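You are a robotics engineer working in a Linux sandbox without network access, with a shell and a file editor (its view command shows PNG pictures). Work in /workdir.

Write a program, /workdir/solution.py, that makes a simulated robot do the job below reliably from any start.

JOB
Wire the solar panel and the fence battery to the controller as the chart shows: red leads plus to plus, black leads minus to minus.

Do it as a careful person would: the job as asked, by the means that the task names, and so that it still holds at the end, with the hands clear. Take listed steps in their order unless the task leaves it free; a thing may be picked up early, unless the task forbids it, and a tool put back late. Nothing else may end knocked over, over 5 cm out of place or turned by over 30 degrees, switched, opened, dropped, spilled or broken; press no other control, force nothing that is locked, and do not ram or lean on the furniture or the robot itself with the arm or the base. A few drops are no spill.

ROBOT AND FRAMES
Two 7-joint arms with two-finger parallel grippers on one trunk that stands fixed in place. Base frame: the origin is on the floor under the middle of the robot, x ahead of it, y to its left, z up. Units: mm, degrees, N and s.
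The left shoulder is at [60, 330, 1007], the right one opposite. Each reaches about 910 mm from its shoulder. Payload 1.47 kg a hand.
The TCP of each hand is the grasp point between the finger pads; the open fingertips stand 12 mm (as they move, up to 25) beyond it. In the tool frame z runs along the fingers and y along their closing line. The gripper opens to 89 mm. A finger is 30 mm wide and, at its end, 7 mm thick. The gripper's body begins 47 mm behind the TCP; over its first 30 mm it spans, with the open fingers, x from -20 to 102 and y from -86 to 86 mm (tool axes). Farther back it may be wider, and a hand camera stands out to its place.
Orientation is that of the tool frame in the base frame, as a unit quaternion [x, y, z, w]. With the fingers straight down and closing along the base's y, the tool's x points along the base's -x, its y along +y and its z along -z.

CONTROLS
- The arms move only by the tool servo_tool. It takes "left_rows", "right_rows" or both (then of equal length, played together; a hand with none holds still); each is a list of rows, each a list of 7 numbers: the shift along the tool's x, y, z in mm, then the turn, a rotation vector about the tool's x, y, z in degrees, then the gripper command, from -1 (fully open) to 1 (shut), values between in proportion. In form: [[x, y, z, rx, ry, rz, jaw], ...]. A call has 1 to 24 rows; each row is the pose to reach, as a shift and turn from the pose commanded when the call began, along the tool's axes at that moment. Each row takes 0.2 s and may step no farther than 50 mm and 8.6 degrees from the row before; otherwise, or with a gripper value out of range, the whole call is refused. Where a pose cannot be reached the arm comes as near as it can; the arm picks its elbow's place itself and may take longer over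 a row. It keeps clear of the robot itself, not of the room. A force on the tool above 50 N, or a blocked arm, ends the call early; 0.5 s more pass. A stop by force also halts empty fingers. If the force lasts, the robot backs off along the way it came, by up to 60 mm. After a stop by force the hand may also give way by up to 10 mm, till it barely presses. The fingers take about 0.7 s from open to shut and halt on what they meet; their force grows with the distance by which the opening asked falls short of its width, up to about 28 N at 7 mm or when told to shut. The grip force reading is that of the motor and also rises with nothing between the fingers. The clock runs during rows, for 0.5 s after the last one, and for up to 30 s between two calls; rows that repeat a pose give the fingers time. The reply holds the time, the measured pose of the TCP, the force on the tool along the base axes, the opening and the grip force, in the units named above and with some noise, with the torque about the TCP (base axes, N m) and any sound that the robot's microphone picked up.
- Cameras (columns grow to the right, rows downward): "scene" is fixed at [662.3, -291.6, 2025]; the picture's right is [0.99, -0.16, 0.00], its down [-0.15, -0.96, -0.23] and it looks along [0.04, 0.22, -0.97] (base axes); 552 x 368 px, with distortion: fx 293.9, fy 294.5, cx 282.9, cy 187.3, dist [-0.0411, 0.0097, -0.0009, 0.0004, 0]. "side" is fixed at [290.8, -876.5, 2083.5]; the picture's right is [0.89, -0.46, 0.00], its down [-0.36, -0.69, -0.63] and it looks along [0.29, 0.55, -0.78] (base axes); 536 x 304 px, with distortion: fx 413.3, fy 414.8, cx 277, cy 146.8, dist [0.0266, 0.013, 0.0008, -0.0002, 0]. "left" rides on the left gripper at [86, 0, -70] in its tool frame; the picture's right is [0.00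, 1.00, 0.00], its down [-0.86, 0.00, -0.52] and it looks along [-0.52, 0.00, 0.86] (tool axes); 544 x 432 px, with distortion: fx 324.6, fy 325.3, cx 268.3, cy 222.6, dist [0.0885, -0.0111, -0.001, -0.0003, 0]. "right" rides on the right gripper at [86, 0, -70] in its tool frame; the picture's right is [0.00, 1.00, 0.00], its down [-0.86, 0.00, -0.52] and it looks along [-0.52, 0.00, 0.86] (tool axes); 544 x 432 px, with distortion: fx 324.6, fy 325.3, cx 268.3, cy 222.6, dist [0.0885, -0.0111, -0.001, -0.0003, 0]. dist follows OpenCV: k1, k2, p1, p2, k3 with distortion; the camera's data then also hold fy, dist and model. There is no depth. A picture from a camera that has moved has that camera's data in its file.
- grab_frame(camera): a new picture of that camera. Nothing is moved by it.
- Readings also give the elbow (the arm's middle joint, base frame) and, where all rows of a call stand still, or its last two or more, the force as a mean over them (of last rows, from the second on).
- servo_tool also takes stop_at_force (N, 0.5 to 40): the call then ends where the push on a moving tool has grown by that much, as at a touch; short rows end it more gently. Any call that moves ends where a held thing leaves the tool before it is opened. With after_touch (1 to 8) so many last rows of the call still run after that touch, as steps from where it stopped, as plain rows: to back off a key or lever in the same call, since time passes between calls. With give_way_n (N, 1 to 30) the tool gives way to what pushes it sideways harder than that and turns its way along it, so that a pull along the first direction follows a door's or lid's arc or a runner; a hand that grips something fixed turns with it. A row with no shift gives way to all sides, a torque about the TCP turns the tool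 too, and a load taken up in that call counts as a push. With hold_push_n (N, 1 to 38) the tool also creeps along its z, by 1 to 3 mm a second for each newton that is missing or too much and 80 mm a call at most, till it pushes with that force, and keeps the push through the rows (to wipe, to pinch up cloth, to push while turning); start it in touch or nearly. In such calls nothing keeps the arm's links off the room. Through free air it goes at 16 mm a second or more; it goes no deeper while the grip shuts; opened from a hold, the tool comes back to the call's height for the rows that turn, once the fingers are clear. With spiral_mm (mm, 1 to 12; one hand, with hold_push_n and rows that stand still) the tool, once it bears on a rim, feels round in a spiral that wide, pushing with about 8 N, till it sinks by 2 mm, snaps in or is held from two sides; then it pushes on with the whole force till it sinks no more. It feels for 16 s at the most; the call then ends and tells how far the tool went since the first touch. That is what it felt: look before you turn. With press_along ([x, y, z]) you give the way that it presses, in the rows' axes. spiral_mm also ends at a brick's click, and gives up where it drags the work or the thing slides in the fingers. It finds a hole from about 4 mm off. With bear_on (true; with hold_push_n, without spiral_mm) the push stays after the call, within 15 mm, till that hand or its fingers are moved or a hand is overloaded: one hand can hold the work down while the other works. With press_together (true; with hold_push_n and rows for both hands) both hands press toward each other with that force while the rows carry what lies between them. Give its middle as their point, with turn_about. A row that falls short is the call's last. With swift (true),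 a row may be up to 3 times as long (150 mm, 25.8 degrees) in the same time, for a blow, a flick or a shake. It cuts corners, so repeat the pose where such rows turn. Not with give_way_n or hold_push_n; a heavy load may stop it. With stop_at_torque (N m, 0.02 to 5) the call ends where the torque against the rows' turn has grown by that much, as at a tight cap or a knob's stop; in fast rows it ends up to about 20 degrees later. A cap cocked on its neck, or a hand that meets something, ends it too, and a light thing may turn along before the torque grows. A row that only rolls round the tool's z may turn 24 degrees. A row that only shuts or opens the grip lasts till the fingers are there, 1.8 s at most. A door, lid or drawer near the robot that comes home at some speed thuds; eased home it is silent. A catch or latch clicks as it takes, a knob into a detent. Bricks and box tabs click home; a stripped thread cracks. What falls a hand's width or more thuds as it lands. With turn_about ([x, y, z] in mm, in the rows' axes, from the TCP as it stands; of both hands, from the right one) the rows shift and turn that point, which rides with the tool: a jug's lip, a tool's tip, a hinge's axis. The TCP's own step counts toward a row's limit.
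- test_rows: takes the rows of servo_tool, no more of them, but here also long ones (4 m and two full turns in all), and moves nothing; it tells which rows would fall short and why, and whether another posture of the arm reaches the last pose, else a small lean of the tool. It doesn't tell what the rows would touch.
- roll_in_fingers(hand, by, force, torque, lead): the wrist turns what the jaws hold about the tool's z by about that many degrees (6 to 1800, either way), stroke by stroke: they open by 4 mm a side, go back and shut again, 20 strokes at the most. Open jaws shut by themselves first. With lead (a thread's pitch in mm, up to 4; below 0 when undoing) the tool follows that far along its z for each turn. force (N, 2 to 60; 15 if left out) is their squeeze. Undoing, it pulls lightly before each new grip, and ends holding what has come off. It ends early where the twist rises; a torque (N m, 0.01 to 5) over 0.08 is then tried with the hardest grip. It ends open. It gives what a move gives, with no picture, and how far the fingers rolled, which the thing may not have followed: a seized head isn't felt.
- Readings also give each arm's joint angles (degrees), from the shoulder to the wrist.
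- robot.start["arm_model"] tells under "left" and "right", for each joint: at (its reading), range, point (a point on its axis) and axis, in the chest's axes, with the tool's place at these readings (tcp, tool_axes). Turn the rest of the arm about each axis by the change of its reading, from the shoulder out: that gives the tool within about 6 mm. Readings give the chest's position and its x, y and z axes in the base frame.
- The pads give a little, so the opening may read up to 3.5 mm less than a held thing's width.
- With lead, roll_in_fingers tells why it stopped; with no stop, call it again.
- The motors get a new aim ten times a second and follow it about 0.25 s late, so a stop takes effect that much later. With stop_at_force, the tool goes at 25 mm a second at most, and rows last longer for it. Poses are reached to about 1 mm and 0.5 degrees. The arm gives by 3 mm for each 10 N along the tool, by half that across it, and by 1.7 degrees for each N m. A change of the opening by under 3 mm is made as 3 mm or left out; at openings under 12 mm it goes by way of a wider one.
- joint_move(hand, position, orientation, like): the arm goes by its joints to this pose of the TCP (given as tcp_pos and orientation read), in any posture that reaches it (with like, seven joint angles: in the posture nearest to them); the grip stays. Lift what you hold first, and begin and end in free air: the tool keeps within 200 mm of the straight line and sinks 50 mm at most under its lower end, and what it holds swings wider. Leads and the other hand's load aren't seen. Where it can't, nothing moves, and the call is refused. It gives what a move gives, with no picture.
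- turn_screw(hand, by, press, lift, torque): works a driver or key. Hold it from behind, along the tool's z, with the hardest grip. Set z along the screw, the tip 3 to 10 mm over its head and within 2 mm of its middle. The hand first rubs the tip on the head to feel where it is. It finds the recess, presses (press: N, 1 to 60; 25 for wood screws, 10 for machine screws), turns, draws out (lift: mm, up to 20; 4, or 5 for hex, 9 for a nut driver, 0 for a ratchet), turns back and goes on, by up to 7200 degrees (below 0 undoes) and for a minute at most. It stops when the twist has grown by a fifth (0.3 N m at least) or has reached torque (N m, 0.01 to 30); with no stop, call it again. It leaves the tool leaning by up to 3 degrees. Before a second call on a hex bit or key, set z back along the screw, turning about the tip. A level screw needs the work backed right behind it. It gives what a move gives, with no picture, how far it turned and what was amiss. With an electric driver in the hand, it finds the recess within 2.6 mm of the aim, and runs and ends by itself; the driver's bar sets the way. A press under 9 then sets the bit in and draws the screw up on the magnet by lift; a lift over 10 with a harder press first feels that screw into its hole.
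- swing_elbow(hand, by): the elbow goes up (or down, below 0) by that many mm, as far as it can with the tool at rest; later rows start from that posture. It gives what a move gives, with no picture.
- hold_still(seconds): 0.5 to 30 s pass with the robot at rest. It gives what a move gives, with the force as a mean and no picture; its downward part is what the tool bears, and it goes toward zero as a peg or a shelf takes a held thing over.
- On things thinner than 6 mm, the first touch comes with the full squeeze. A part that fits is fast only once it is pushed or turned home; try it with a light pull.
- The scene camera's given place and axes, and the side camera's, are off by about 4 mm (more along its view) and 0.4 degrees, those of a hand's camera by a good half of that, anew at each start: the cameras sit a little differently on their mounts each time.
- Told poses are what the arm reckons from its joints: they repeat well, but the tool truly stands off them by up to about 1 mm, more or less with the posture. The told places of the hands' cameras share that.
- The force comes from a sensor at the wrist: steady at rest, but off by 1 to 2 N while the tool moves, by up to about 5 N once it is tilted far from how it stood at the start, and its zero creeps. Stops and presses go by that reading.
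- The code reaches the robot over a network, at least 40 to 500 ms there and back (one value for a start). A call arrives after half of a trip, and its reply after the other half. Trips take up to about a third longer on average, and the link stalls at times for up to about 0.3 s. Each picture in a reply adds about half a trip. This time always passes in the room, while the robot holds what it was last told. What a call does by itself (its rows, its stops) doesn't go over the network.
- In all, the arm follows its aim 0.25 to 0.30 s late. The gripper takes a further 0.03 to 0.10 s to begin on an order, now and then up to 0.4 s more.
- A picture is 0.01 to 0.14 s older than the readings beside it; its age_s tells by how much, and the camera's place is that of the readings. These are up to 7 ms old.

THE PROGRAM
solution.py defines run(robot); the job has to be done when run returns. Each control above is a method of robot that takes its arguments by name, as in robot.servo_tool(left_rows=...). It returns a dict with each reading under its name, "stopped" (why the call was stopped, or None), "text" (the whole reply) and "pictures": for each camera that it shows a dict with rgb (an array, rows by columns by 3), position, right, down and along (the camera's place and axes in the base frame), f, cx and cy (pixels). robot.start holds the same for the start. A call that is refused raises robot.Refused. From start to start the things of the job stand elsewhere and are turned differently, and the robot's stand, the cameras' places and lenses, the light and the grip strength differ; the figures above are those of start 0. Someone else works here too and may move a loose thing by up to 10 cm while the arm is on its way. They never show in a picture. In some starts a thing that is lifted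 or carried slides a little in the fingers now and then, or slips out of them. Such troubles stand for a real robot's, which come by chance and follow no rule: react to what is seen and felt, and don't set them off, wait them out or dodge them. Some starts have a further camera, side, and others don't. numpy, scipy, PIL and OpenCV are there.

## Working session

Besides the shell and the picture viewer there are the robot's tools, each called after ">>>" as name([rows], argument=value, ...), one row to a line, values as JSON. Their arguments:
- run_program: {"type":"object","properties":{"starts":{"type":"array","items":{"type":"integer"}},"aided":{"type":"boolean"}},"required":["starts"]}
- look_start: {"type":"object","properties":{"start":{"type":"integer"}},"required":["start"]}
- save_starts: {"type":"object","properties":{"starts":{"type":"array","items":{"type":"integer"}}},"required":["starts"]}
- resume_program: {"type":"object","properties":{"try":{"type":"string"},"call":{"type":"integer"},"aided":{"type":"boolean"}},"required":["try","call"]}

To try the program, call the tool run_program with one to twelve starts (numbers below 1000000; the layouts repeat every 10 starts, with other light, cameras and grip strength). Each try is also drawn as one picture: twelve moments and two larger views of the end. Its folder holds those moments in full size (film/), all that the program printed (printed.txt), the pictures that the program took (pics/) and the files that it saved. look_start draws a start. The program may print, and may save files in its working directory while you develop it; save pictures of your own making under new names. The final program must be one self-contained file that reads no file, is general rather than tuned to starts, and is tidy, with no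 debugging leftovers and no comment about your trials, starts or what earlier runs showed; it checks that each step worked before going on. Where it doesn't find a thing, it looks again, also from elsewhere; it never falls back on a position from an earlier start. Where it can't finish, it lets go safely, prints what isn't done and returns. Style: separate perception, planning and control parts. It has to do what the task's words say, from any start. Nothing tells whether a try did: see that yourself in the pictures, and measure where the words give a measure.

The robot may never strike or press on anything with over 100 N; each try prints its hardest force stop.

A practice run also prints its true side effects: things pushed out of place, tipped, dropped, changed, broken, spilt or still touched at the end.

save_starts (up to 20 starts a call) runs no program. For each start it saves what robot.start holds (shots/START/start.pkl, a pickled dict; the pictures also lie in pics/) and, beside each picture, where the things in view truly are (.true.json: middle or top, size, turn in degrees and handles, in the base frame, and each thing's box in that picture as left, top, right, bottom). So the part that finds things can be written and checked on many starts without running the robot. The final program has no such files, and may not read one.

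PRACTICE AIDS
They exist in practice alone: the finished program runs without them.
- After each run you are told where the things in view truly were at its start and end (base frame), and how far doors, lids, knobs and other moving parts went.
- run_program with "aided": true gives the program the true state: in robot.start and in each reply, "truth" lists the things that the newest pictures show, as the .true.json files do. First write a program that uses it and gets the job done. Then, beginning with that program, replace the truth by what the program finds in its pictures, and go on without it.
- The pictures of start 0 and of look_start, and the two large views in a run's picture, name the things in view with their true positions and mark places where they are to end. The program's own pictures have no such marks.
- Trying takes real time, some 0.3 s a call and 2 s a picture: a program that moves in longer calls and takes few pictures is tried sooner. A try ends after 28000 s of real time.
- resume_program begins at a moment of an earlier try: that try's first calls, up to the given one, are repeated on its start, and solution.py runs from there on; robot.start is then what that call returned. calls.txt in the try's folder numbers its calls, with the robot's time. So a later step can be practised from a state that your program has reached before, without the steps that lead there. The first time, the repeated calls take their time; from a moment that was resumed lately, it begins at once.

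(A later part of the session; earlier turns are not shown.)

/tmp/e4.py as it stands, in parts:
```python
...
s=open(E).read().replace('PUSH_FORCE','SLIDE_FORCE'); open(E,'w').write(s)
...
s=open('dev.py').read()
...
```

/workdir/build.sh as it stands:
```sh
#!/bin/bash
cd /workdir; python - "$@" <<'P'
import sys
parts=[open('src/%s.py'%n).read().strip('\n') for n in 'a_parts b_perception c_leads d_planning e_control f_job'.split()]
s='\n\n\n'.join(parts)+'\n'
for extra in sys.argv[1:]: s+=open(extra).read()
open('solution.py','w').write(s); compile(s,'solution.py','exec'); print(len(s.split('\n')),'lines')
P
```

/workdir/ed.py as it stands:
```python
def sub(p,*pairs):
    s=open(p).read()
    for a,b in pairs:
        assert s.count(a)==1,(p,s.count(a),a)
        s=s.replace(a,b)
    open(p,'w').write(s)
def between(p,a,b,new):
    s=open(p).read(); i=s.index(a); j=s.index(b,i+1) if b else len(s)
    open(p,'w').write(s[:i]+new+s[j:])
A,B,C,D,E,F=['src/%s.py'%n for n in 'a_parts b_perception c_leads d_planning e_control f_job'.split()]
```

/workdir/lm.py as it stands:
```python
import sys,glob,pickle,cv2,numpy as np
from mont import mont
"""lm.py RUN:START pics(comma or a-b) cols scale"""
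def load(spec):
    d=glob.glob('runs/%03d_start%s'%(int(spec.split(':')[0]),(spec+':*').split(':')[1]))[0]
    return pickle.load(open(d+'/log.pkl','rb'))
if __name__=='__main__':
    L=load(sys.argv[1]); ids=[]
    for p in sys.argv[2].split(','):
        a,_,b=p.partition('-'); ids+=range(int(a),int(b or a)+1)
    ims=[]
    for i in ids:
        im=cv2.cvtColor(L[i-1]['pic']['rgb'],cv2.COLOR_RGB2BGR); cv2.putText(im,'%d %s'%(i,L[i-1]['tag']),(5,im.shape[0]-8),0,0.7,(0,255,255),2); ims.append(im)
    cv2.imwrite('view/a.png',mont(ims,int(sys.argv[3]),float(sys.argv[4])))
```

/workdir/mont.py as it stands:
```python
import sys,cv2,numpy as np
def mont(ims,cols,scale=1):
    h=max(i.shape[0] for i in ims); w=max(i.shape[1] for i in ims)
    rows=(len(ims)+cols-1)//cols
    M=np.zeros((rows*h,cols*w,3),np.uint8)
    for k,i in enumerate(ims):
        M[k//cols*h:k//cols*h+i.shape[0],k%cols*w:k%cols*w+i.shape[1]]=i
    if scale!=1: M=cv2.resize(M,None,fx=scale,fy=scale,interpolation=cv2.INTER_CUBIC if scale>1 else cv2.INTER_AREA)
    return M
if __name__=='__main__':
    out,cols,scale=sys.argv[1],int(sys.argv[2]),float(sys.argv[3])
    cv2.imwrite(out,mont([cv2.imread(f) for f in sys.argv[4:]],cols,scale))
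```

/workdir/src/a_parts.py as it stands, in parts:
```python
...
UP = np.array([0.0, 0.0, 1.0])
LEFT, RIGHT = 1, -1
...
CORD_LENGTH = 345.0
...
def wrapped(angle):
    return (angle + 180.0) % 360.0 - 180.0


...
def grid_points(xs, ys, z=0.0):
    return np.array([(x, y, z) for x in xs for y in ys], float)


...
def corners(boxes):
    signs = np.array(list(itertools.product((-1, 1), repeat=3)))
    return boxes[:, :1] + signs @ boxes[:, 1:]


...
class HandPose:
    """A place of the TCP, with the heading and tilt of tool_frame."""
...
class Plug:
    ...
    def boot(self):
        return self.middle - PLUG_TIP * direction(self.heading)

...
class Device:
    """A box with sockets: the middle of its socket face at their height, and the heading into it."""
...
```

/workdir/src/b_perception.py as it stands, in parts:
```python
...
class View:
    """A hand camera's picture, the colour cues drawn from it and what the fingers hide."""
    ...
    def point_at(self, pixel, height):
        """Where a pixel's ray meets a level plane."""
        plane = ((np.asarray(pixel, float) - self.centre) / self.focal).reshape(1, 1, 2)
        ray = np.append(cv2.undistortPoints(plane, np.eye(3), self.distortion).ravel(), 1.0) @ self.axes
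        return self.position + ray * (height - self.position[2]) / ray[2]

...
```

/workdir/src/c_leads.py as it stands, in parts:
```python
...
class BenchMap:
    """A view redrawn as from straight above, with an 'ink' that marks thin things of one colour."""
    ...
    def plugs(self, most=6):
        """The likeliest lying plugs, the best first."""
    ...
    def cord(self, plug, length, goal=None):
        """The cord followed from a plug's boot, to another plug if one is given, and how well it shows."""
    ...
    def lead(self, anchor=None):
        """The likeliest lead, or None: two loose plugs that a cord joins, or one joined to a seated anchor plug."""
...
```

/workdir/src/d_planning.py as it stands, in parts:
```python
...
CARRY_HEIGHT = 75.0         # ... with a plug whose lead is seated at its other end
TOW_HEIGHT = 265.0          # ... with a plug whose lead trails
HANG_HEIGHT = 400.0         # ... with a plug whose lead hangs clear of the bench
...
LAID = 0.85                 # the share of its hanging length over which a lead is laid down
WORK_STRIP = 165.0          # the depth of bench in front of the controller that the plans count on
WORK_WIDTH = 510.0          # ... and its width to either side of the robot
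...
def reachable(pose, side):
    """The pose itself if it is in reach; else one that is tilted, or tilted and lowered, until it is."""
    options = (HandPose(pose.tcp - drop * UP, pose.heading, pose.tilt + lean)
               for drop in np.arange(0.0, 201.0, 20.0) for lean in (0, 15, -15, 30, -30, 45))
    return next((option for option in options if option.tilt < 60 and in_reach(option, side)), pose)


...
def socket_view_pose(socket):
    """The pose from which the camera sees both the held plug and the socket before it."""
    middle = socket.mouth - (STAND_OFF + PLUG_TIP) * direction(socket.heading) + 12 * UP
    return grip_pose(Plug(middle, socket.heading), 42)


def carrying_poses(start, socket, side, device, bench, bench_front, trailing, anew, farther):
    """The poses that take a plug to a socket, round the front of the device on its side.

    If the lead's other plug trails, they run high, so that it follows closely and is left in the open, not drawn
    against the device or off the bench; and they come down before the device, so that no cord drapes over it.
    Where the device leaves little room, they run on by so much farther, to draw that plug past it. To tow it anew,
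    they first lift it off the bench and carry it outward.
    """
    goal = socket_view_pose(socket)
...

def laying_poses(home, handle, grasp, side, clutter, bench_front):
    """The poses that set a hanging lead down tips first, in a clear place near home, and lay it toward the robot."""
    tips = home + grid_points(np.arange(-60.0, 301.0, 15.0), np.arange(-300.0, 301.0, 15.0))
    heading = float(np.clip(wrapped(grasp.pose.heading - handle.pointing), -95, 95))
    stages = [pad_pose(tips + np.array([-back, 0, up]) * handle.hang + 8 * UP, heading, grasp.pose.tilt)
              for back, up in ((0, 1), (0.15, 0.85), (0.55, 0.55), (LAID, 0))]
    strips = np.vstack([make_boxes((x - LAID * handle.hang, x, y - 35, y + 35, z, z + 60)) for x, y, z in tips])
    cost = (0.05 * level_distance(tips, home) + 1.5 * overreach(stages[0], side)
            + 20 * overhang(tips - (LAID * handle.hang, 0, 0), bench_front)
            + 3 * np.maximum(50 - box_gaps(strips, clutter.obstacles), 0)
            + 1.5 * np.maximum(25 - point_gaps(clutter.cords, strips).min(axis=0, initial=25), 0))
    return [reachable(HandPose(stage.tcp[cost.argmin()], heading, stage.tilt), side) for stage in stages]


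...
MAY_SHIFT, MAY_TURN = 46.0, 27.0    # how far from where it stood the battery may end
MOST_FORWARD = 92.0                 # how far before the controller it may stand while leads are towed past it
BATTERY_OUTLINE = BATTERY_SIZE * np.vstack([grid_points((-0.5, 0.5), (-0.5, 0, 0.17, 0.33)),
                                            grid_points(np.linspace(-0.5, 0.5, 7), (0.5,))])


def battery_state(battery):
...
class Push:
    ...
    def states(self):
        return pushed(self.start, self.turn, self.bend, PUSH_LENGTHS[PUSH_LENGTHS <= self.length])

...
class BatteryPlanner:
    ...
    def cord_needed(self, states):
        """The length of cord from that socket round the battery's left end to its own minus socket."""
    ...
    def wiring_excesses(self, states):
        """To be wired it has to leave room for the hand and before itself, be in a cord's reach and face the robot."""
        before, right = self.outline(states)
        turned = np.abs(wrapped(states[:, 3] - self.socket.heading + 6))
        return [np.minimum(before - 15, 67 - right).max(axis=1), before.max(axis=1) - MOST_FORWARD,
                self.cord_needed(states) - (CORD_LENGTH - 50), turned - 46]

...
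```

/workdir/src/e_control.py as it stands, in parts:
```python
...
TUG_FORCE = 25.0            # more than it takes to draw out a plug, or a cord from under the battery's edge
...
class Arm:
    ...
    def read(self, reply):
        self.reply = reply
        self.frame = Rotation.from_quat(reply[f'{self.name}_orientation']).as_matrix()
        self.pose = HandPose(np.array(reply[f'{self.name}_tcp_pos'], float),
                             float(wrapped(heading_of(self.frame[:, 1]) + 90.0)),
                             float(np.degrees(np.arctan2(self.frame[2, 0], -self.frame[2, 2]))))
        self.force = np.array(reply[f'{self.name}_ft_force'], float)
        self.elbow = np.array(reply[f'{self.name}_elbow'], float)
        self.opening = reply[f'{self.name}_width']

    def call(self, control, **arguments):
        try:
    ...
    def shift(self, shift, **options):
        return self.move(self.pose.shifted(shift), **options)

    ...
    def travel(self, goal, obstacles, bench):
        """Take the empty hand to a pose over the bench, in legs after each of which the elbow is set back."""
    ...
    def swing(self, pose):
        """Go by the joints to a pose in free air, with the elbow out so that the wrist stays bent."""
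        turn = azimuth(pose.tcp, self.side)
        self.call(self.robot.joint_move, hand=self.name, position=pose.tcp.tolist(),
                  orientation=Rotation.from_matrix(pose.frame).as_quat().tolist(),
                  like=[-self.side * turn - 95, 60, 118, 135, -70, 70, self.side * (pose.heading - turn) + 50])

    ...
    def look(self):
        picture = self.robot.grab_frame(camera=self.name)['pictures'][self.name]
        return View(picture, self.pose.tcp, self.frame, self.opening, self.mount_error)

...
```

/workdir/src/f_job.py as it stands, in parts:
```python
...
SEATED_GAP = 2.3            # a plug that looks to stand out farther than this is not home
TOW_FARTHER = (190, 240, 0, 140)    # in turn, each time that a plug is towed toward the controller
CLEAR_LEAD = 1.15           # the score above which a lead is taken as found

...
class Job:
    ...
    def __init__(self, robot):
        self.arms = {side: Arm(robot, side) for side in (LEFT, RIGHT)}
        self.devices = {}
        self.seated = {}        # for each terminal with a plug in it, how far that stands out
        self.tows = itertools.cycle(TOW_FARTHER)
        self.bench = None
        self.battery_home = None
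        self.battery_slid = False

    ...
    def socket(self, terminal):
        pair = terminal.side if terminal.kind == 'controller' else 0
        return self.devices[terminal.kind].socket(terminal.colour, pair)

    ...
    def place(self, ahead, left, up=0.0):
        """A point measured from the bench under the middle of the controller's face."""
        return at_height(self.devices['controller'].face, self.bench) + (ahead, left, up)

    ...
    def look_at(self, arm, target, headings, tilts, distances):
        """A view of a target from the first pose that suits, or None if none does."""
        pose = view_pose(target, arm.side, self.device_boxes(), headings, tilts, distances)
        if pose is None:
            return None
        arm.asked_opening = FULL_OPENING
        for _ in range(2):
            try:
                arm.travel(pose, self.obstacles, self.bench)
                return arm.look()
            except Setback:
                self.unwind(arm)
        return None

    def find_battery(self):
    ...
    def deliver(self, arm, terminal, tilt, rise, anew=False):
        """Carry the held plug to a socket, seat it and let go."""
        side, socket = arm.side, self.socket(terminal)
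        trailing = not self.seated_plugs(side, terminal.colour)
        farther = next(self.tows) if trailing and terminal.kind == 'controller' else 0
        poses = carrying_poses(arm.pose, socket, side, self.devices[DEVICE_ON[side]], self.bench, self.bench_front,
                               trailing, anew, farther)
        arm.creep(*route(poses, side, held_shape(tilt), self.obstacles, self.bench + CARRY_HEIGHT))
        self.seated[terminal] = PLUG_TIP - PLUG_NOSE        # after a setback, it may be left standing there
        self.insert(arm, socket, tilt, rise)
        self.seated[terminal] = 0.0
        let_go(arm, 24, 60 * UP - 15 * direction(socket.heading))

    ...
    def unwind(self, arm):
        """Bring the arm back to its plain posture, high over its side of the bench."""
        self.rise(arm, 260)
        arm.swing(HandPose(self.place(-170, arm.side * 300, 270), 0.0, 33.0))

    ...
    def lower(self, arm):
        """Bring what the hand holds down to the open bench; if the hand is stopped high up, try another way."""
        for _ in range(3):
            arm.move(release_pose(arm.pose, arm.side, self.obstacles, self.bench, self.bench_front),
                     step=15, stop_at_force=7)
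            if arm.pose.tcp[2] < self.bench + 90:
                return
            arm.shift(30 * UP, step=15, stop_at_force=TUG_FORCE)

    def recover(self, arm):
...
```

```bash
cd /workdir && grep "carrying_poses\|find_leads =\|Setback" runs/040_start1105/trace.txt | python -c "
import sys,re
for l in sys.stdin:
    l=' '.join(l.split())
    if 'carrying' in l: print(l[:260])
    elif 'Setback' in l: print(l[:150])
    else: print('    ',re.findall(r'[rb]\[\d+, -\d+, \d+\]\S*',l.split('|')[1]))
" | sed -n 8,34p
```

```text
     ['r[719, -374, 747]/-18', 'r[729, -397, 747]/-3~89', 'b[771, -434, 747]/-18', 'b[753, -485, 747]/-20']
     ['r[714, -336, 747]/-7', 'r[719, -425, 747]/-17', 'b[773, -435, 747]/-24', 'b[753, -485, 747]/-20']
272 676s carrying_poses = [H([ 697. -334. 777.] -8 -2), H([ 585. -335. 1007.] 35 -2), H([ 585. -205. 1007.] 35 -2), H([543. 150. 835.] 15 -2), H([625. 10. 815.] 0 42)]
     ['b[773, -435, 747]/-24', 'b[753, -485, 747]/-20']
324 798s carrying_poses = [H([641. 9. 803.] 0 20), H([ 585. -51. 1007.] 0 35), H([ 585. -151. 1142.] 0 35), H([ 705. -405. 1142.] 0 35), H([ 585. -205. 1007.] 35 20), H([544. 200. 835.] 15 20), H([625. 10. 815.] 0 42)]
     ['b[774, -435, 747]/-22', 'b[753, -485, 747]/-20']
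373 939s carrying_poses = [H([642. 9. 803.] 0 20), H([ 585. -51. 1007.] 0 35), H([ 585. -151. 1142.] 0 35), H([ 705. -405. 1142.] 0 35), H([ 585. -205. 1007.] 35 20), H([543. -40. 835.] 15 20), H([625. 10. 815.] 0 42)]
     ['r[579, -274, 747]/-79', 'b[774, -435, 747]/-21', 'b[753, -485, 747]/-20']
411 1052s carrying_poses = [H([642. 9. 803.] 0 20), H([ 585. -51. 1007.] 0 35), H([ 585. -151. 1142.] 0 35), H([ 705. -405. 1142.] 0 35), H([ 585. -205. 1007.] 35 20), H([543. 100. 835.] 15 20), H([625. 10. 815.] 0 42)]
     ['r[530, -131, 747]/-68', 'b[774, -435, 747]/-19', 'b[753, -485, 747]/-19']
456 1178s carrying_poses = [H([ 521. -108. 780.] -69 20), H([ 510. -159. 815.] -1 42)]
     ['r[571, -160, 778]/-1~91', 'b[774, -435, 747]/-19', 'b[753, -485, 747]/-19']
492 1239s carrying_poses = [H([ 749. -427. 780.] -20 20), H([ 585. -400. 1007.] 35 20), H([ 585. -360. 1007.] 35 20), H([ 509. -205. 815.] -1 42)]
     ['r[571, -160, 778]/-2~91', 'b[569, -205, 778]/-1', 'b[533, -357, 747]/-38']
543 1340s carrying_poses = [H([ 525. -204. 803.] -1 20), H([ 585. -264. 1007.] 0 35), H([ 585. -364. 1142.] 0 35), H([ 705. -470. 1142.] 0 35), H([ 585. -361. 1007.] 35 20), H([ 508. -204. 815.] -1 42)]
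     ['r[571, -160, 778]/-2~91', 'b[570, -205, 778]/-1', 'b[545, -360, 747]/-36~91']
593 1455s carrying_poses = [H([ 527. -206. 804.] -1 20), H([ 585. -266. 1007.] 0 35), H([ 585. -366. 1142.] 0 35), H([ 705. -470. 1142.] 0 35), H([ 585. -361. 1007.] 35 20), H([ 509. -205. 815.] -1 42)]
     ['r[571, -160, 778]/-2~91', 'b[569, -205, 778]/-1', 'b[545, -358, 747]/-35~91']
642 1572s carrying_poses = [H([ 526. -205. 803.] -1 20), H([ 585. -265. 1007.] 0 35), H([ 585. -365. 1142.] 0 35), H([ 705. -470. 1142.] 0 35), H([ 585. -361. 1007.] 35 20), H([ 509. -205. 815.] -1 42)]
     ['r[572, -160, 778]/-2~91', 'b[571, -205, 778]/-1', 'b[544, -362, 747]/-37~91']
700 1703s carrying_poses = [H([ 527. -205. 803.] -1 20), H([ 585. -265. 1007.] 0 35), H([ 585. -365. 1142.] 0 35), H([ 705. -470. 1142.] 0 35), H([ 585. -361. 1007.] 35 20), H([ 509. -205. 815.] -1 42)]
     ['r[572, -160, 778]/-2~91', 'b[571, -205, 778]/-1', 'b[526, -375, 752]/29~108']
758 1833s carrying_poses = [H([ 527. -205. 803.] -1 20), H([ 585. -265. 1007.] 0 35), H([ 585. -365. 1142.] 0 35), H([ 705. -470. 1142.] 0 35), H([ 585. -361. 1007.] 35 20), H([ 509. -205. 815.] -1 42)]
     ['r[572, -160, 778]/-2~91', 'b[571, -206, 778]/-1', 'b[544, -357, 747]/-36~91']
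820 1970s carrying_poses = [H([ 527. -205. 803.] -1 20), H([ 585. -265. 1007.] 0 35), H([ 585. -365. 1142.] 0 35), H([ 705. -470. 1142.] 0 35), H([ 585. -361. 1007.] 35 20), H([ 510. -205. 815.] -1 42)]
     ['r[572, -160, 778]/-2~91', 'b[571, -206, 778]/-1', 'b[545, -357, 747]/-36~91']
872 2091s carrying_poses = [H([ 527. -206. 803.] -1 20), H([ 585. -266. 1007.] 0 35), H([ 585. -366. 1142.] 0 35), H([ 705. -470. 1142.] 0 35), H([ 585. -361. 1007.] 35 20), H([ 510. -205. 815.] -1 42)]
```

```bash
cd /workdir && cat src/c_leads.py; grep -n "pic .* find_leads" runs/040_start1105/trace.txt | awk '$2>490 && $2<600' | cut -c1-120
```

```text
# ---- Plugs and cords -------------------------------------------------------

CELL = 1.5
BODY_EDGES = outline(*[edge for s in (1, -1) for edge in (
    ((-13, s * 7, 0), (11, s * 7, 0), (0, s, 0), 10),
    ((PLUG_NOSE, s * 3.5, 0), (PLUG_NOSE, s * 5, 0), (1, 0, 0), 3),
    ((-15, s * 5.5, 0), (-15, s * 5.5, 0), (-1, 0, 0), 1))])
BOOT_EDGES = outline(*[((-17, s * 4.2, 0), (-26, s * 3.2, 0), (0, s, 0), 4) for s in (1, -1)])
PIN_EDGES = outline(*[((16, s * 2, 0), (25, s * 2, 0), (0, s, 0), 4) for s in (1, -1)])
NOSE_EDGES = outline(*[edge for s in (1, -1) for edge in (
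    ((PLUG_NOSE, s * 3, 5.5), (PLUG_NOSE, s * 5, 5.5), (1, 0, 0), 4),
    ((PLUG_NOSE - 2, s * 7, 5.5), (PLUG_NOSE - 4, s * 7, 5.5), (0, s, 0), 2),
    ((PLUG_NOSE + 3, s * 2, 0), (PLUG_TIP - 1, s * 2, 0), (0, s, 0), 5))])
PAST_NOSE_EDGES = outline(*[edge for s in (1, -1) for edge in (
    ((PLUG_NOSE + 2.5, s * 7, 5.5), (PLUG_NOSE + 6, s * 7, 5.5), (0, s, 0), 3),
    ((PLUG_TIP + 2, s * 2, 0), (PLUG_TIP + 5, s * 2, 0), (0, s, 0), 3))])
SEATED_EDGES = outline(*[edge for s in (1, -1) for edge in (
    ((-13, s * 7, 3), (2, s * 7, 3), (0, s, 0), 4),
    ((-15, s * 5, 3), (-15, s * 6, 3), (-1, 0, 0), 3),
    ((-19, s * 4, 0), (-26, s * 3.2, 0), (0, s, 0), 3))])
PAST_SHOULDER_EDGES = outline(*[((-17, s * 7, 3), (-20, s * 7, 3), (0, s, 0), 3) for s in (1, -1)])
COLOUR_BLEED = {'red': 2.5, 'black': 0.8}       # by this much a plug and its disc look longer than they are


def edge_marks(view, poses, edges, lift=0.0, by_colour=False, band=1.2):
    """For each pose and edge point, up to 1: how clearly an edge, or a red one, shows there."""
    points, normals = edges
    inner, middle, outer = (view.sample(spread(poses, points + lift * UP + k * band * normals),
                                        view.red if by_colour else view.light)[0] for k in (-1, 0, 1))
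    return np.tanh((inner - outer) / 0.12 if by_colour else (np.abs(inner - middle) + np.abs(middle - outer)) / 0.5)


def plug_score(view, colour):
    """A score for poses of a lying plug: a clear outline round an even top, which its shadow lacks."""
    red = colour == 'red'
    top = grid_points(np.linspace(-11, 9, 8), np.linspace(-3, 3, 5), PLUG_WIDTH / 2)

    def score(poses):
        points, normals = BODY_EDGES
        outward = spread(poses, normals) - poses[:, None, :3]
        faces_camera = ((view.position - spread(poses, points)) * outward).sum(axis=-1) > 0
        body = np.maximum(edge_marks(view, poses, BODY_EDGES, 6, red),
                          edge_marks(view, poses, BODY_EDGES, -5.5, red) * faces_camera)
        marks = np.hstack([body, edge_marks(view, poses, BOOT_EDGES, 0, red), edge_marks(view, poses, PIN_EDGES)])
        uneven = np.ptp(view.sample(spread(poses, top), view.light)[0].reshape(len(poses), 8, 5), axis=2)
        return marks.mean(axis=1) - 0.3 * np.tanh(uneven / 0.5).mean(axis=1)
    return score


def raised_marks(view, middles, frame, edges, band):
    """For each supposed middle of a plug off the bench, 0 to 1: how clearly these of its edges show, dark or lit."""
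    points, normals = edges
    inner, outer = (np.array(view.sample(middles[:, None] + (points + k * band * normals) @ frame.T,
                                         view.light, view.red)) for k in (-1, 1))
    light, red = np.abs(inner - outer)
    return np.tanh(light / 0.35 + red / 0.2).mean(axis=1)


def held_plug_offset(view, middle, frame):
    """How far a held plug sits ahead and to the left of its supposed middle; None if its nose does not show."""
    points, normals = NOSE_EDGES
    if (view.position - middle) @ frame[:, 0] > PLUG_NOSE:      # from ahead, the nose's outline is its lower edge
        points = np.where(normals[:, :1] > 0, points * (1, 1, -1), points)

    def score(offsets):
        middles = middle + offsets @ frame.T
        return (raised_marks(view, middles, frame, (points, normals), 1.0)
                - 0.6 * raised_marks(view, middles, frame, PAST_NOSE_EDGES, 1.0) - 0.006 * np.abs(offsets[:, 0]))

    offset, value = best_pose(score, np.zeros(3), (0.5, 0.5, 0), (26, 5, 0))
    return offset if value > 0.25 else None


def plug_gap(view, socket):
    """How far the plug in a socket stands out from its seat; infinite if no plug shows there."""
    seen = find_socket(view, socket)
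    if seen is None:
        return np.inf
    frame = level_frame(seen.heading)

    def score(offsets):
        middles = seen.seated_plug.middle + offsets @ frame.T
        return (raised_marks(view, middles, frame, SEATED_EDGES, 1.2)
                - 0.3 * raised_marks(view, middles, frame, PAST_SHOULDER_EDGES, 1.2) + 0.01 * offsets[:, 0])

    offset, value = best_pose(score, (-6, 0, 0), (0.5, 0.5, 0), (20, 5, 0))
    return -offset[0] - COLOUR_BLEED[socket.colour] if value > 0.35 else np.inf


class BenchMap:
    """A view redrawn as from straight above, with an 'ink' that marks thin things of one colour."""

    def __init__(self, view, colour, bench, front, obstacles, seated, area):
        self.view, self.colour, self.bench, self.front = view, colour, bench, front
        self.seated = [self.apparent(plug) for plug in seated]
        self.origin = np.array([area[0], area[2]], float)
        x, y = np.meshgrid(np.arange(area[0], area[1], CELL), np.arange(area[2], area[3], CELL), indexing='ij')
        light, red, self.clear = view.sample(np.dstack([x, y, np.full_like(x, bench + 6)]),
                                             view.light, view.red, view.clear_of(obstacles))
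        brush = cv2.getStructuringElement(cv2.MORPH_ELLIPSE, (23, 23))
        ink = np.tanh(np.maximum(cv2.morphologyEx(red, cv2.MORPH_TOPHAT, brush) - 0.04, 0) / 0.12)
        if colour == 'black':
            ink = (1 - ink) * np.tanh(cv2.morphologyEx(light, cv2.MORPH_BLACKHAT, brush) / 0.5)
        self.ink = ink * self.clear

    def apparent(self, plug):
        """Where a plug above the bench shows on the map."""
        middle = self.view.point_at(self.view.project(plug.middle), self.bench + PLUG_WIDTH / 2)
        return Plug(middle, plug.heading)

    def values(self, image, points):
        cells = ((points[..., :2] - self.origin) / CELL)[..., ::-1].astype(np.float32)
        return cv2.remap(image, np.ascontiguousarray(cells), None, cv2.INTER_LINEAR)

    def stroke_end(self, poses):
        """A score for poses of a plug: ink on its body and cord, and none beside or ahead of it."""
        def ink(points):
            return self.values(self.ink, spread(poses, points))

        ahead = 36 * direction(np.linspace(-65.0, 65.0, 19))
        return (ink(grid_points((-10, -3, 4, 10), (-4, 0, 4))).mean(axis=1)
                + 0.4 * ink(grid_points((-22, -32, -42), (0,))).mean(axis=1)
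                - 0.3 * ink(grid_points((-8, 6), (-15, 15))).mean(axis=1) - 0.6 * ink(ahead).max(axis=1))

    def fitted_plug(self, guess):
        outline_score = plug_score(self.view, self.colour)

        def score(poses):
            return outline_score(poses) + 0.25 * self.stroke_end(poses)

        pose, _ = best_pose(score, [*guess.middle, guess.heading], (1.6, 1.6, 0, 7), (8, 8, 0, 3))
        pose, value = polished(score, pose, (0.8, 0.8, 0, 3), 2)
        return Plug(pose[:3], wrapped(pose[3]), float(value))

    def plug_near(self, guess):
        """The best fit of a plug about where one was seen before."""
        return max([self.fitted_plug(guess), *self.plugs(3)],
                   key=lambda plug: plug.score - 0.015 * max(level_distance(plug.middle, guess.middle) - 12, 0))

    def plugs(self, most=6):
        """The likeliest lying plugs, the best first."""
        cells = np.argwhere(cv2.blur(self.ink, (7, 7))[::2, ::2] > 0.35)
        cells = cells[self.origin[0] + 2 * CELL * cells[:, 0] > self.front][:30000]
        if not len(cells):
            return []
        spots = np.column_stack([self.origin + 2 * CELL * cells, np.full(len(cells), self.bench + PLUG_WIDTH / 2)])
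        headings = np.arange(-180.0, 180.0, 15.0)
        answers = np.array([self.stroke_end(np.column_stack([spots, np.full(len(spots), heading)]))
                            for heading in headings])
        best, found = answers.max(axis=0), []
        for plug in self.seated:
            best[level_distance(spots, plug.middle) < 25] = 0
        while len(found) < most and best.max() > 0.45:
            k = best.argmax()
            best[level_distance(spots, spots[k]) < 20] = 0
            found.append(self.fitted_plug(Plug(spots[k], headings[answers[:, k].argmax()])))
        found.sort(key=lambda plug: -plug.score)
        return [plug for k, plug in enumerate(found)
                if all(level_distance(plug.middle, better.middle) > 13 for better in found[:k])
                and all(level_distance(plug.middle, seated.middle) > 22 for seated in self.seated)]

    def cord(self, plug, length, goal=None):
        """The cord followed from a plug's boot, to another plug if one is given, and how well it shows."""
        turns = np.array([-24.0, -14.0, -7.0, 0.0, 7.0, 14.0, 24.0])
        paths = at_height(plug.boot, self.bench + CORD_WIDTH / 2)[None, None]
        headings, scores = np.array([plug.heading + 180.0]), np.zeros(1)
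        count, ends = int(length / CORD_STEP), []
        for step in range(count + (0 if goal is None else 4)):
            parent = np.repeat(np.arange(len(paths)), len(turns))
            turn = np.tile(turns, len(paths))
            headings = headings[parent] + turn
            tips = paths[parent, -1] + CORD_STEP * direction(headings)
            probes = spread(np.column_stack([tips, headings]),
                            np.array([(x, y, 0.0) for x in (-4, 0) for y in (0, -7, 7)]))
            ink, seen = self.values(self.ink, probes), self.values(self.clear, probes).mean(axis=1)
            scores = scores[parent] + ink @ np.tile([0.5, -0.2, -0.2], 2) + 0.15 * (1 - seen) - (turn / 45) ** 2
            ranks = scores.copy()
            if goal is not None:
                miss = level_distance(tips, goal.boot)
                ranks -= 0.3 * np.maximum(miss - CORD_STEP * (count + 2 - step), 0)
            order = np.argsort(-ranks)
            cells = np.column_stack([tips[order, :2] // 4, headings[order] % 360 // 12])
            keep = order[np.sort(np.unique(cells, axis=0, return_index=True)[1])[:400]]
            paths = np.concatenate([paths[parent[keep]], tips[keep, None]], axis=1)
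            headings, scores = headings[keep], scores[keep]
            if goal is not None and step >= count - 6:
                closed = scores - 0.4 * miss[keep] - 0.05 * np.abs(wrapped(headings - goal.heading))
                ends.append((closed.max() / (step + 1), paths[closed.argmax()]))
        value, path = max(ends, key=lambda end: end[0]) if ends else (scores[0] / count, paths[0])
        return path, value

    def lead(self, anchor=None):
        """The likeliest lead, or None: two loose plugs that a cord joins, or one joined to a seated anchor plug."""
        plugs = [plug for plug in self.plugs() if plug.score > 0.45][:4]
        leads = []
        for loose in itertools.combinations(plugs, 2 if anchor is None else 1):
            goal = loose[1] if anchor is None else self.apparent(anchor)
            if level_distance(loose[0].boot, goal.boot) < CORD_LENGTH:
                cord, value = self.cord(loose[0], CORD_LENGTH, goal)
                leads.append(Lead(list(loose), cord, value + np.mean([plug.score for plug in loose])))
        return max(leads, key=lambda lead: lead.score, default=None)

    def seated_lead(self, first, second):
        """The lead between two seated plugs, its cord rising to them from the bench."""
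        cord, value = self.cord(self.apparent(first), CORD_LENGTH, self.apparent(second))
        from_end = CORD_STEP * np.minimum(np.arange(len(cord)), np.arange(len(cord))[::-1])
        heights = (SOCKET_HEIGHT - CORD_WIDTH / 2) * np.clip(1.2 - from_end / 100, 0, 1)
        to_camera = self.view.position - cord
        return Lead([], cord + to_camera * (heights / to_camera[:, 2])[:, None], value + 1)

    def partial_lead(self):
        """The likeliest lead of which only one plug shows, or None."""
        leads = []
        for plug in [plug for plug in self.plugs() if plug.score > 0.55][:3]:
            cord, value = self.cord(plug, CORD_LENGTH)
            leads.append(Lead([plug], cord, value + plug.score - 0.7))
        return max(leads, key=lambda lead: lead.score, default=None)
447: 520  1303s    pic 65 find_leads H([ 553. -350. 1016.] -0 33) q [-99  60 115 133 -76  62  47]
448: 522  1306s    pic 66 find_leads H([ 693. -350. 1016.] -0 33) q [-71  56  95 105 -77  60  41]
450: 526  1311s    pic 67 find_leads H([ 524. -481. 1016.] 0 33) q [-119   60  113  133  -66   54   24]
452: 530  1316s    pic 68 find_leads H([ 784. -261. 1016.] -0 33) q [-41  57  80  79 -76  62  41]
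455: 535  1325s    pic 69 find_leads H([ 5.330e+02 -1.000e+00  1.016e+03] -0 33) q [-32  56 103 111 -87  85  85]
489: 570  1419s    pic 72 find_leads H([ 553. -350. 1016.] 0 33) q [-99  60 115 133 -76  61  46]
490: 572  1422s    pic 73 find_leads H([ 694. -349. 1016.] 0 33) q [-70  56  95 104 -77  60  41]
492: 576  1427s    pic 74 find_leads H([ 524. -479. 1016.] 0 33) q [-119   60  114  134  -66   54   24]
494: 580  1434s    pic 75 find_leads H([ 783. -260. 1016.] 0 33) q [-41  57  81  79 -77  62  41]
497: 585  1441s    pic 76 find_leads H([ 533.    0. 1016.] 0 33) q [-31  56 103 111 -87  85  85]
```

```bash
cd /workdir && python lm.py 040:1105 65,67,72,74 2 1.0; sed -n 1,60p src/b_perception.py
```

```text
# ============================================================================
# Perception
# ============================================================================

class View:
    """A hand camera's picture, the colour cues drawn from it and what the fingers hide."""

    def __init__(self, picture, tcp, tool, opening, mount_error):
        self.tcp, self.tool = tcp, tool
        self.position = picture['position'] + tool @ mount_error
        self.axes = np.array([picture['right'], picture['down'], picture['along']], float)
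        self.axes /= np.linalg.norm(self.axes, axis=1, keepdims=True)
        self.focal = np.array([picture['f'], picture.get('fy', picture['f'])])
        self.centre = np.array([picture['cx'], picture['cy']])
        self.distortion = np.array(picture.get('dist', np.zeros(5)), float)
        r, g, b = cv2.split(cv2.GaussianBlur(np.asarray(picture['rgb'], np.float32), (0, 0), 0.6))
        total = r + g + b + 30
        self.light = np.log(np.maximum(r, np.maximum(g, b)) + 10)
        self.red = (r - np.maximum(g, b)) / total
        self.yellow = (np.minimum(r, g) - b) / total
        self.green = (g - r) / total
        self.clear = np.ones_like(r)
        self.clear = self.clear_of(placed(hand_boxes(opening)[:4], tcp, tool))

    def project(self, points):
        local = (points - self.position) @ self.axes.T
        plane = np.clip(local[..., :2] / np.maximum(local[..., 2:], 1.0), -1.5, 1.5)
        x, y = plane[..., 0], plane[..., 1]
        k1, k2, p1, p2, k3 = self.distortion
        r2 = x * x + y * y
        radial = 1 + r2 * (k1 + r2 * (k2 + r2 * k3))
        bent = np.stack([x * radial + 2 * p1 * x * y + p2 * (r2 + 2 * x * x),
                         y * radial + 2 * p2 * x * y + p1 * (r2 + 2 * y * y)], axis=-1)
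        return bent * self.focal + self.centre

    def point_at(self, pixel, height):
        """Where a pixel's ray meets a level plane."""
        plane = ((np.asarray(pixel, float) - self.centre) / self.focal).reshape(1, 1, 2)
        ray = np.append(cv2.undistortPoints(plane, np.eye(3), self.distortion).ravel(), 1.0) @ self.axes
        return self.position + ray * (height - self.position[2]) / ray[2]

    def sample(self, points, *images):
        """The images' values where an array (rows, columns, 3) of points shows; 0 outside the picture."""
        pixels = self.project(points).astype(np.float32)
        return [cv2.remap(image, pixels, None, cv2.INTER_LINEAR) for image in images]

    def clear_of(self, boxes):
        """A mask that is 1 where neither the fingers nor these boxes show."""
        clear = self.clear.copy()
        for outline in self.project(corners(boxes)):
            cv2.fillConvexPoly(clear, cv2.convexHull(np.round(outline).astype(np.int32)), 0)
        return cv2.erode(clear, np.ones((3, 3)), borderValue=0)

    def blobs(self, mask, least):
        """The middles of a mask's patches of at least so many pixels, the largest first."""
        _, _, stats, middles = cv2.connectedComponentsWithStats((mask & (self.clear > 0)).astype(np.uint8))
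        areas = stats[1:, cv2.CC_STAT_AREA]
        return [middles[1 + i] for i in np.argsort(-areas) if areas[i] >= least]
```

View /workdir/view/a.png

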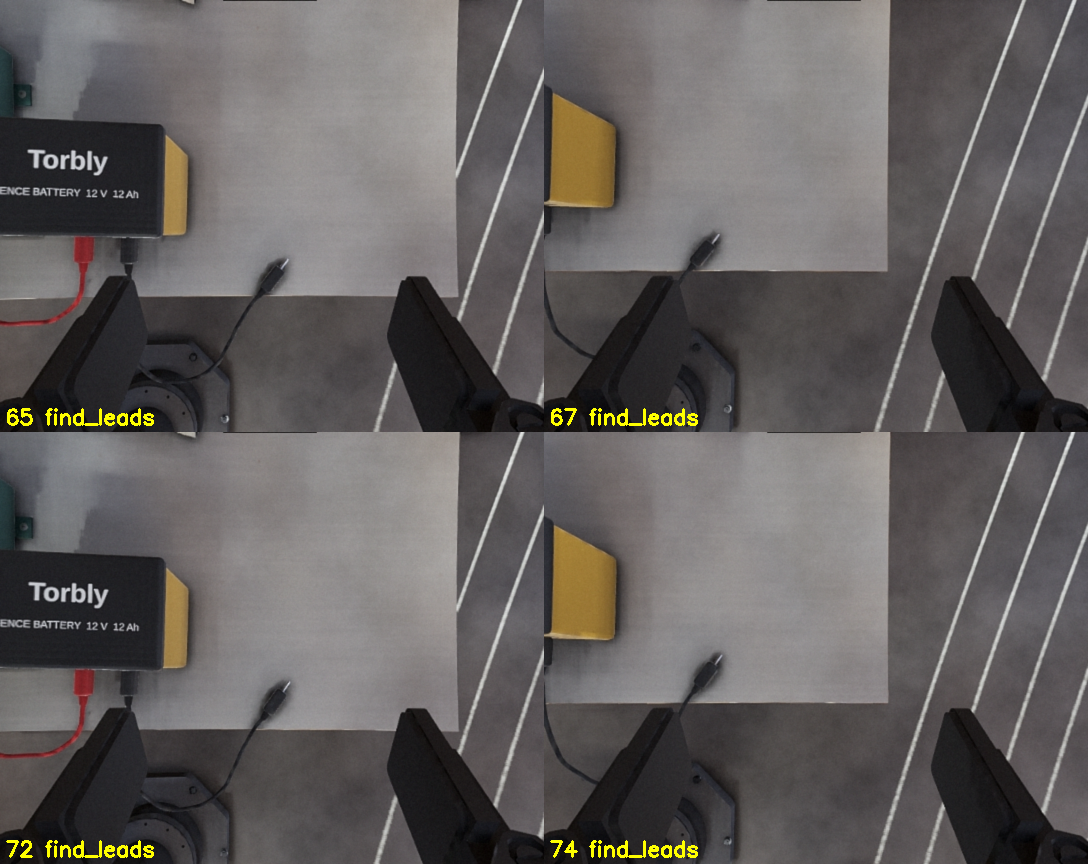

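```bash
cd /workdir && grep " pic " runs/042_start195/trace.txt | cut -c1-60 | awk '{print $4,$5}' | tr '\n' ' '; python - <<'P'
import pickle,cv2
from mont import mont
L=pickle.load(open('runs/042_start195/log.pkl','rb'))
ims=[cv2.cvtColor(l['pic']['rgb'],cv2.COLOR_RGB2BGR)[60:400,60:460] for l in L if l['tag']=='_exp']
cv2.imwrite('view/a.png',mont([ims[0],ims[3],ims[4]],3,1.0))
P
```

```text
1 survey 2 survey 3 survey 4 survey 5 survey 6 survey 7 find_battery 8 insert 9 _exp 10 insert 11 _exp 12 insert 13 _exp 14 insert 15 _exp 16 insert 17 _exp 
```

View /workdir/view/a.png

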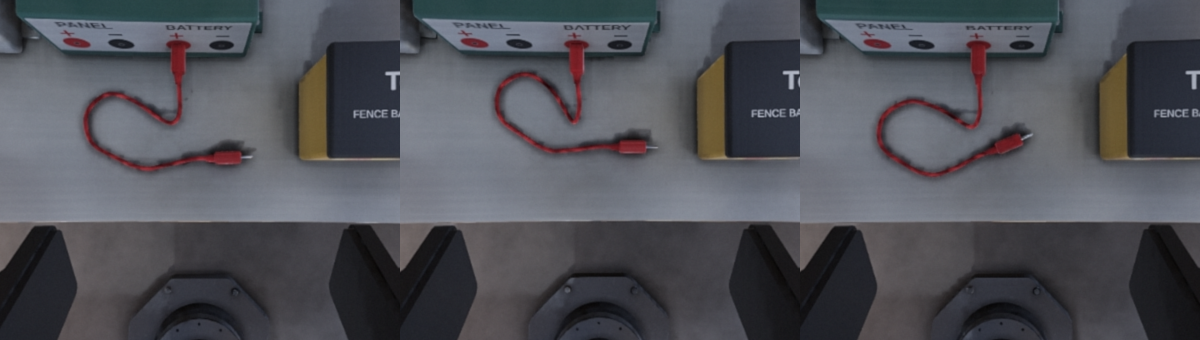

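```bash
cd /workdir && python - <<'P'
exec(open('ed.py').read())
sub(D,("before.max(axis=1) - MOST_FORWARD,\n                self.cord_needed(states) - (CORD_LENGTH - 50), turned - 46]",
       "forward,\n                self.cord_needed(states) - (CORD_LENGTH - 50), turned - 46]"),
 ("        turned = np.abs(wrapped(states[:, 3] - self.socket.heading + 6))\n",
  "        forward = np.maximum(before.max(axis=1) - 118, before[:, FACE_MIDDLE] - 104)\n        turned = np.abs(wrapped(states[:, 3] - self.socket.heading + 6))\n"),
 ("MOST_FORWARD = 92.0                 # how far before the controller it may stand while leads are towed past it\n",""),
 ("grid_points(np.linspace(-0.5, 0.5, 7), (0.5,))])\n","grid_points(np.linspace(-0.5, 0.5, 7), (0.5,))])\nFACE_MIDDLE = 1                     # its index in that outline\n"))
between(D,"def carrying_poses(","def laying_poses(",'''def carrying_poses(start, socket, side, device, bench, bench_front, trailing, anew, coil):
    """The poses that take a plug to a socket, round the front of the device on its side.

    If the lead's other plug trails, they run high, so that it follows closely and is left in the open, not drawn
    against the device or off the bench; and they come down before the device, so that no cord drapes over it.
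    To tow it anew, they first lift it off the bench and carry it outward. Given the place for a coil, they instead
    lay the lead there, loose plug first, if it is to be towed anew or the device leaves little room.
    """
    goal = socket_view_pose(socket)
    outline_points = corners(device.boxes).reshape(-1, 3)
    front, outer = outline_points[:, 0].min(), (side * outline_points[:, 1]).max()
    lane, out = min(goal.tcp[0] + 10, front - 40), side * start.tcp[1]
    x, inner = max(lane, bench_front + 50), min(side * socket.mouth[1] + 215, outer + 100)
    wide = max(out - 30, np.clip(inner + 130, outer + 70, outer + 140))
    way = []

    def add(x, outward, height, heading, tilt=start.tilt):
        way.append(reachable(HandPose(np.array([x, side * outward, bench + height]), heading, tilt), side))

    if trailing and not anew:
        if start.tcp[0] > front and out < outer + 30:
            add(start.tcp[0], wide, CARRY_HEIGHT, start.heading)
        add(x, wide, TOW_HEIGHT, -side * 35.0)
    if trailing and coil is not None and (anew or lane < goal.tcp[0]):
        if not anew:
            add(x + 25, wide, HANG_HEIGHT, 0.0, 35.0)
        add(x + 25, side * coil[1] + 20, HANG_HEIGHT - 200 * anew, 0.0, 35.0)
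        for ahead, inward, height, heading in COILING:
            add(coil[0] + ahead, side * coil[1] - inward, height, -side * heading, 35.0)
        return [start, *way, goal]
    if anew:
        add(x, out + 60, TOW_HEIGHT, 0.0, 35.0)
        add(x, out + 160, HANG_HEIGHT, 0.0, 35.0)
        add(x + 120, min(inner + 200, WORK_WIDTH - 40), HANG_HEIGHT, 0.0, 35.0)
    if trailing:
        add(x, inner, TOW_HEIGHT, -side * 35.0)
    elif start.tcp[0] > lane and out > outer:
        add(lane, max(out - 50, outer), CARRY_HEIGHT, start.heading / 2)
    if lane < goal.tcp[0] and (trailing or out > side * goal.tcp[1] + 120):
        add(lane, side * goal.tcp[1] + 50, goal.tcp[2] + 20 - bench, -side * 15.0)
    return [start, *way, goal]


''')
sub(D,("WORK_STRIP = 165.0 ","COILING = (                 # the hand's way from where the loose plug lands: ahead, inward, its height and heading\n    (100, 0, HANG_HEIGHT, 0), (100, 0, 370, 0), (80, 50, 280, 0), (40, 140, 150, 10), (30, 150, 95, 10))\nWORK_STRIP = 165.0 "))
sub(F,("TOW_FARTHER = (190, 240, 0, 140)    # in turn, each time that a plug is towed toward the controller\n",
       "COIL_SPOTS = ((-100, -55), (-90, -35), (-110, -70))     # from the controller's middle; each is tried in turn\n"),
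 ("self.tows = itertools.cycle(TOW_FARTHER)","self.coil_spots = itertools.cycle(COIL_SPOTS)"),
 ("        farther = next(self.tows) if trailing and terminal.kind == 'controller' else 0\n",
  "        coiled = trailing and (side, terminal.kind) == (RIGHT, 'controller')\n"),
 ("trailing, anew, farther)","trailing, anew, self.place(*next(self.coil_spots)) if coiled else None)"),
 ("""                arm.travel(pose, self.obstacles, self.bench)
                return arm.look()
""","""                arm.travel(pose, self.obstacles, self.bench)
                view = arm.look()
                if arm.wrist_flipped:
                    self.unwind(arm)
                return view
"""),
 ("""            arm.shift(30 * UP, step=15, stop_at_force=TUG_FORCE)
""","""            if arm.reply['stopped'] or arm.pose.tcp[2] < self.bench + 190:
                arm.shift(30 * UP, step=15, stop_at_force=TUG_FORCE)
            else:
                arm.swing(arm.pose)
"""),
 ("if the hand is stopped high up, try another way.","if the hand gets stuck high up, try another way."))
sub(E,("        self.opening = reply[f'{self.name}_width']\n","        self.opening = reply[f'{self.name}_width']\n        self.wrist_flipped = reply[f'{self.name}_joint angles'][5] < 0\n"))
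sub(C,("""                cord, value = self.cord(loose[0], CORD_LENGTH, goal)
""","""                cord, value = self.cord(loose[0], CORD_LENGTH, goal)
                if anchor is not None and loose[0].boot[0] < self.front + 45:
                    value = max(value, 0.5)     # the cord may hang off the bench, where it does not show
"""))
P
./build.sh dev.py; cat > t17.py <<'P'
import sys,pickle
for f in 'a_parts b_perception c_leads d_planning'.split(): exec(open('src/%s.py'%f).read())
from lm import load
def test(spec,pics,colour,bat,anchor,seated):
    L=load(spec)
    C=Device('controller',np.array([700,40,778.]),0);P=Device('panel',np.array([700,243,778.]),0); B=Device('battery',np.array([*bat[:2],778.]),bat[2])
    S={'cr':C.socket('red',RIGHT),'br':B.socket('red'),'bb':B.socket('black')}
    for i in pics:
        l=L[i-1]; v=View(l['pic'],l['tcp'],l['tool'],l['opening'],l['err']); t=v.point_at(v.centre,740)
        m=BenchMap(v,colour,741,520,np.vstack([C.boxes,P.boxes,B.boxes]),[S[k].seated_plug for k in seated],(max(t[0]-330,450),t[0]+330,t[1]-330,t[1]+330))
        ld=m.lead(S[anchor].seated_plug)
        print(spec,i,l['tag'],None if ld is None else (ld.plugs[0].middle.round(),round(ld.plugs[0].heading),round(ld.plugs[0].score,2),round(ld.score,2)))
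test('040:1105',[65,66,67,68,69,72,73,74,75,76],'black',(585,-183,-1),'bb',['cr','br','bb'])
test('040:195',[33,34,35,36,37],'red',(585,-197,0),'cr',['cr'])
test('040:195',[33,34,35,36,37],'black',(585,-197,0),'bb',['cr'])
P
python t17.py
```

```text
1887 lines
040:1105 65 find_leads (array([ 536., -356.,  748.]), -40, 0.85, np.float64(1.35))
040:1105 66 find_leads (array([ 537., -355.,  748.]), -38, 0.74, np.float64(1.24))
040:1105 67 find_leads (array([ 536., -357.,  748.]), -40, 0.86, np.float64(1.36))
040:1105 68 find_leads None
040:1105 69 find_leads (array([ 528., -225.,  748.]), -173, 0.53, np.float64(1.03))
040:1105 72 find_leads (array([ 548., -359.,  748.]), -37, 0.82, np.float64(1.32))
040:1105 73 find_leads (array([ 547., -358.,  748.]), -38, 0.81, np.float64(1.31))
040:1105 74 find_leads (array([ 548., -360.,  748.]), -37, 0.88, np.float64(1.38))
040:1105 75 find_leads None
040:1105 76 find_leads (array([ 528., -224.,  748.]), -173, 0.53, np.float64(1.03))
040:195 33 find_leads None
040:195 34 find_leads None
040:195 35 find_leads None
040:195 36 find_leads None
040:195 37 find_leads None
040:195 33 find_leads (array([ 775., -433.,  748.]), -18, 0.77, np.float64(1.01))
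040:195 34 find_leads (array([ 774., -432.,  748.]), -18, 0.78, np.float64(1.03))
040:195 35 find_leads (array([ 774., -432.,  748.]), -19, 0.8, np.float64(1.02))
040:195 36 find_leads (array([ 757., -482.,  748.]), -21, 0.74, np.float64(0.91))
040:195 37 find_leads None
```

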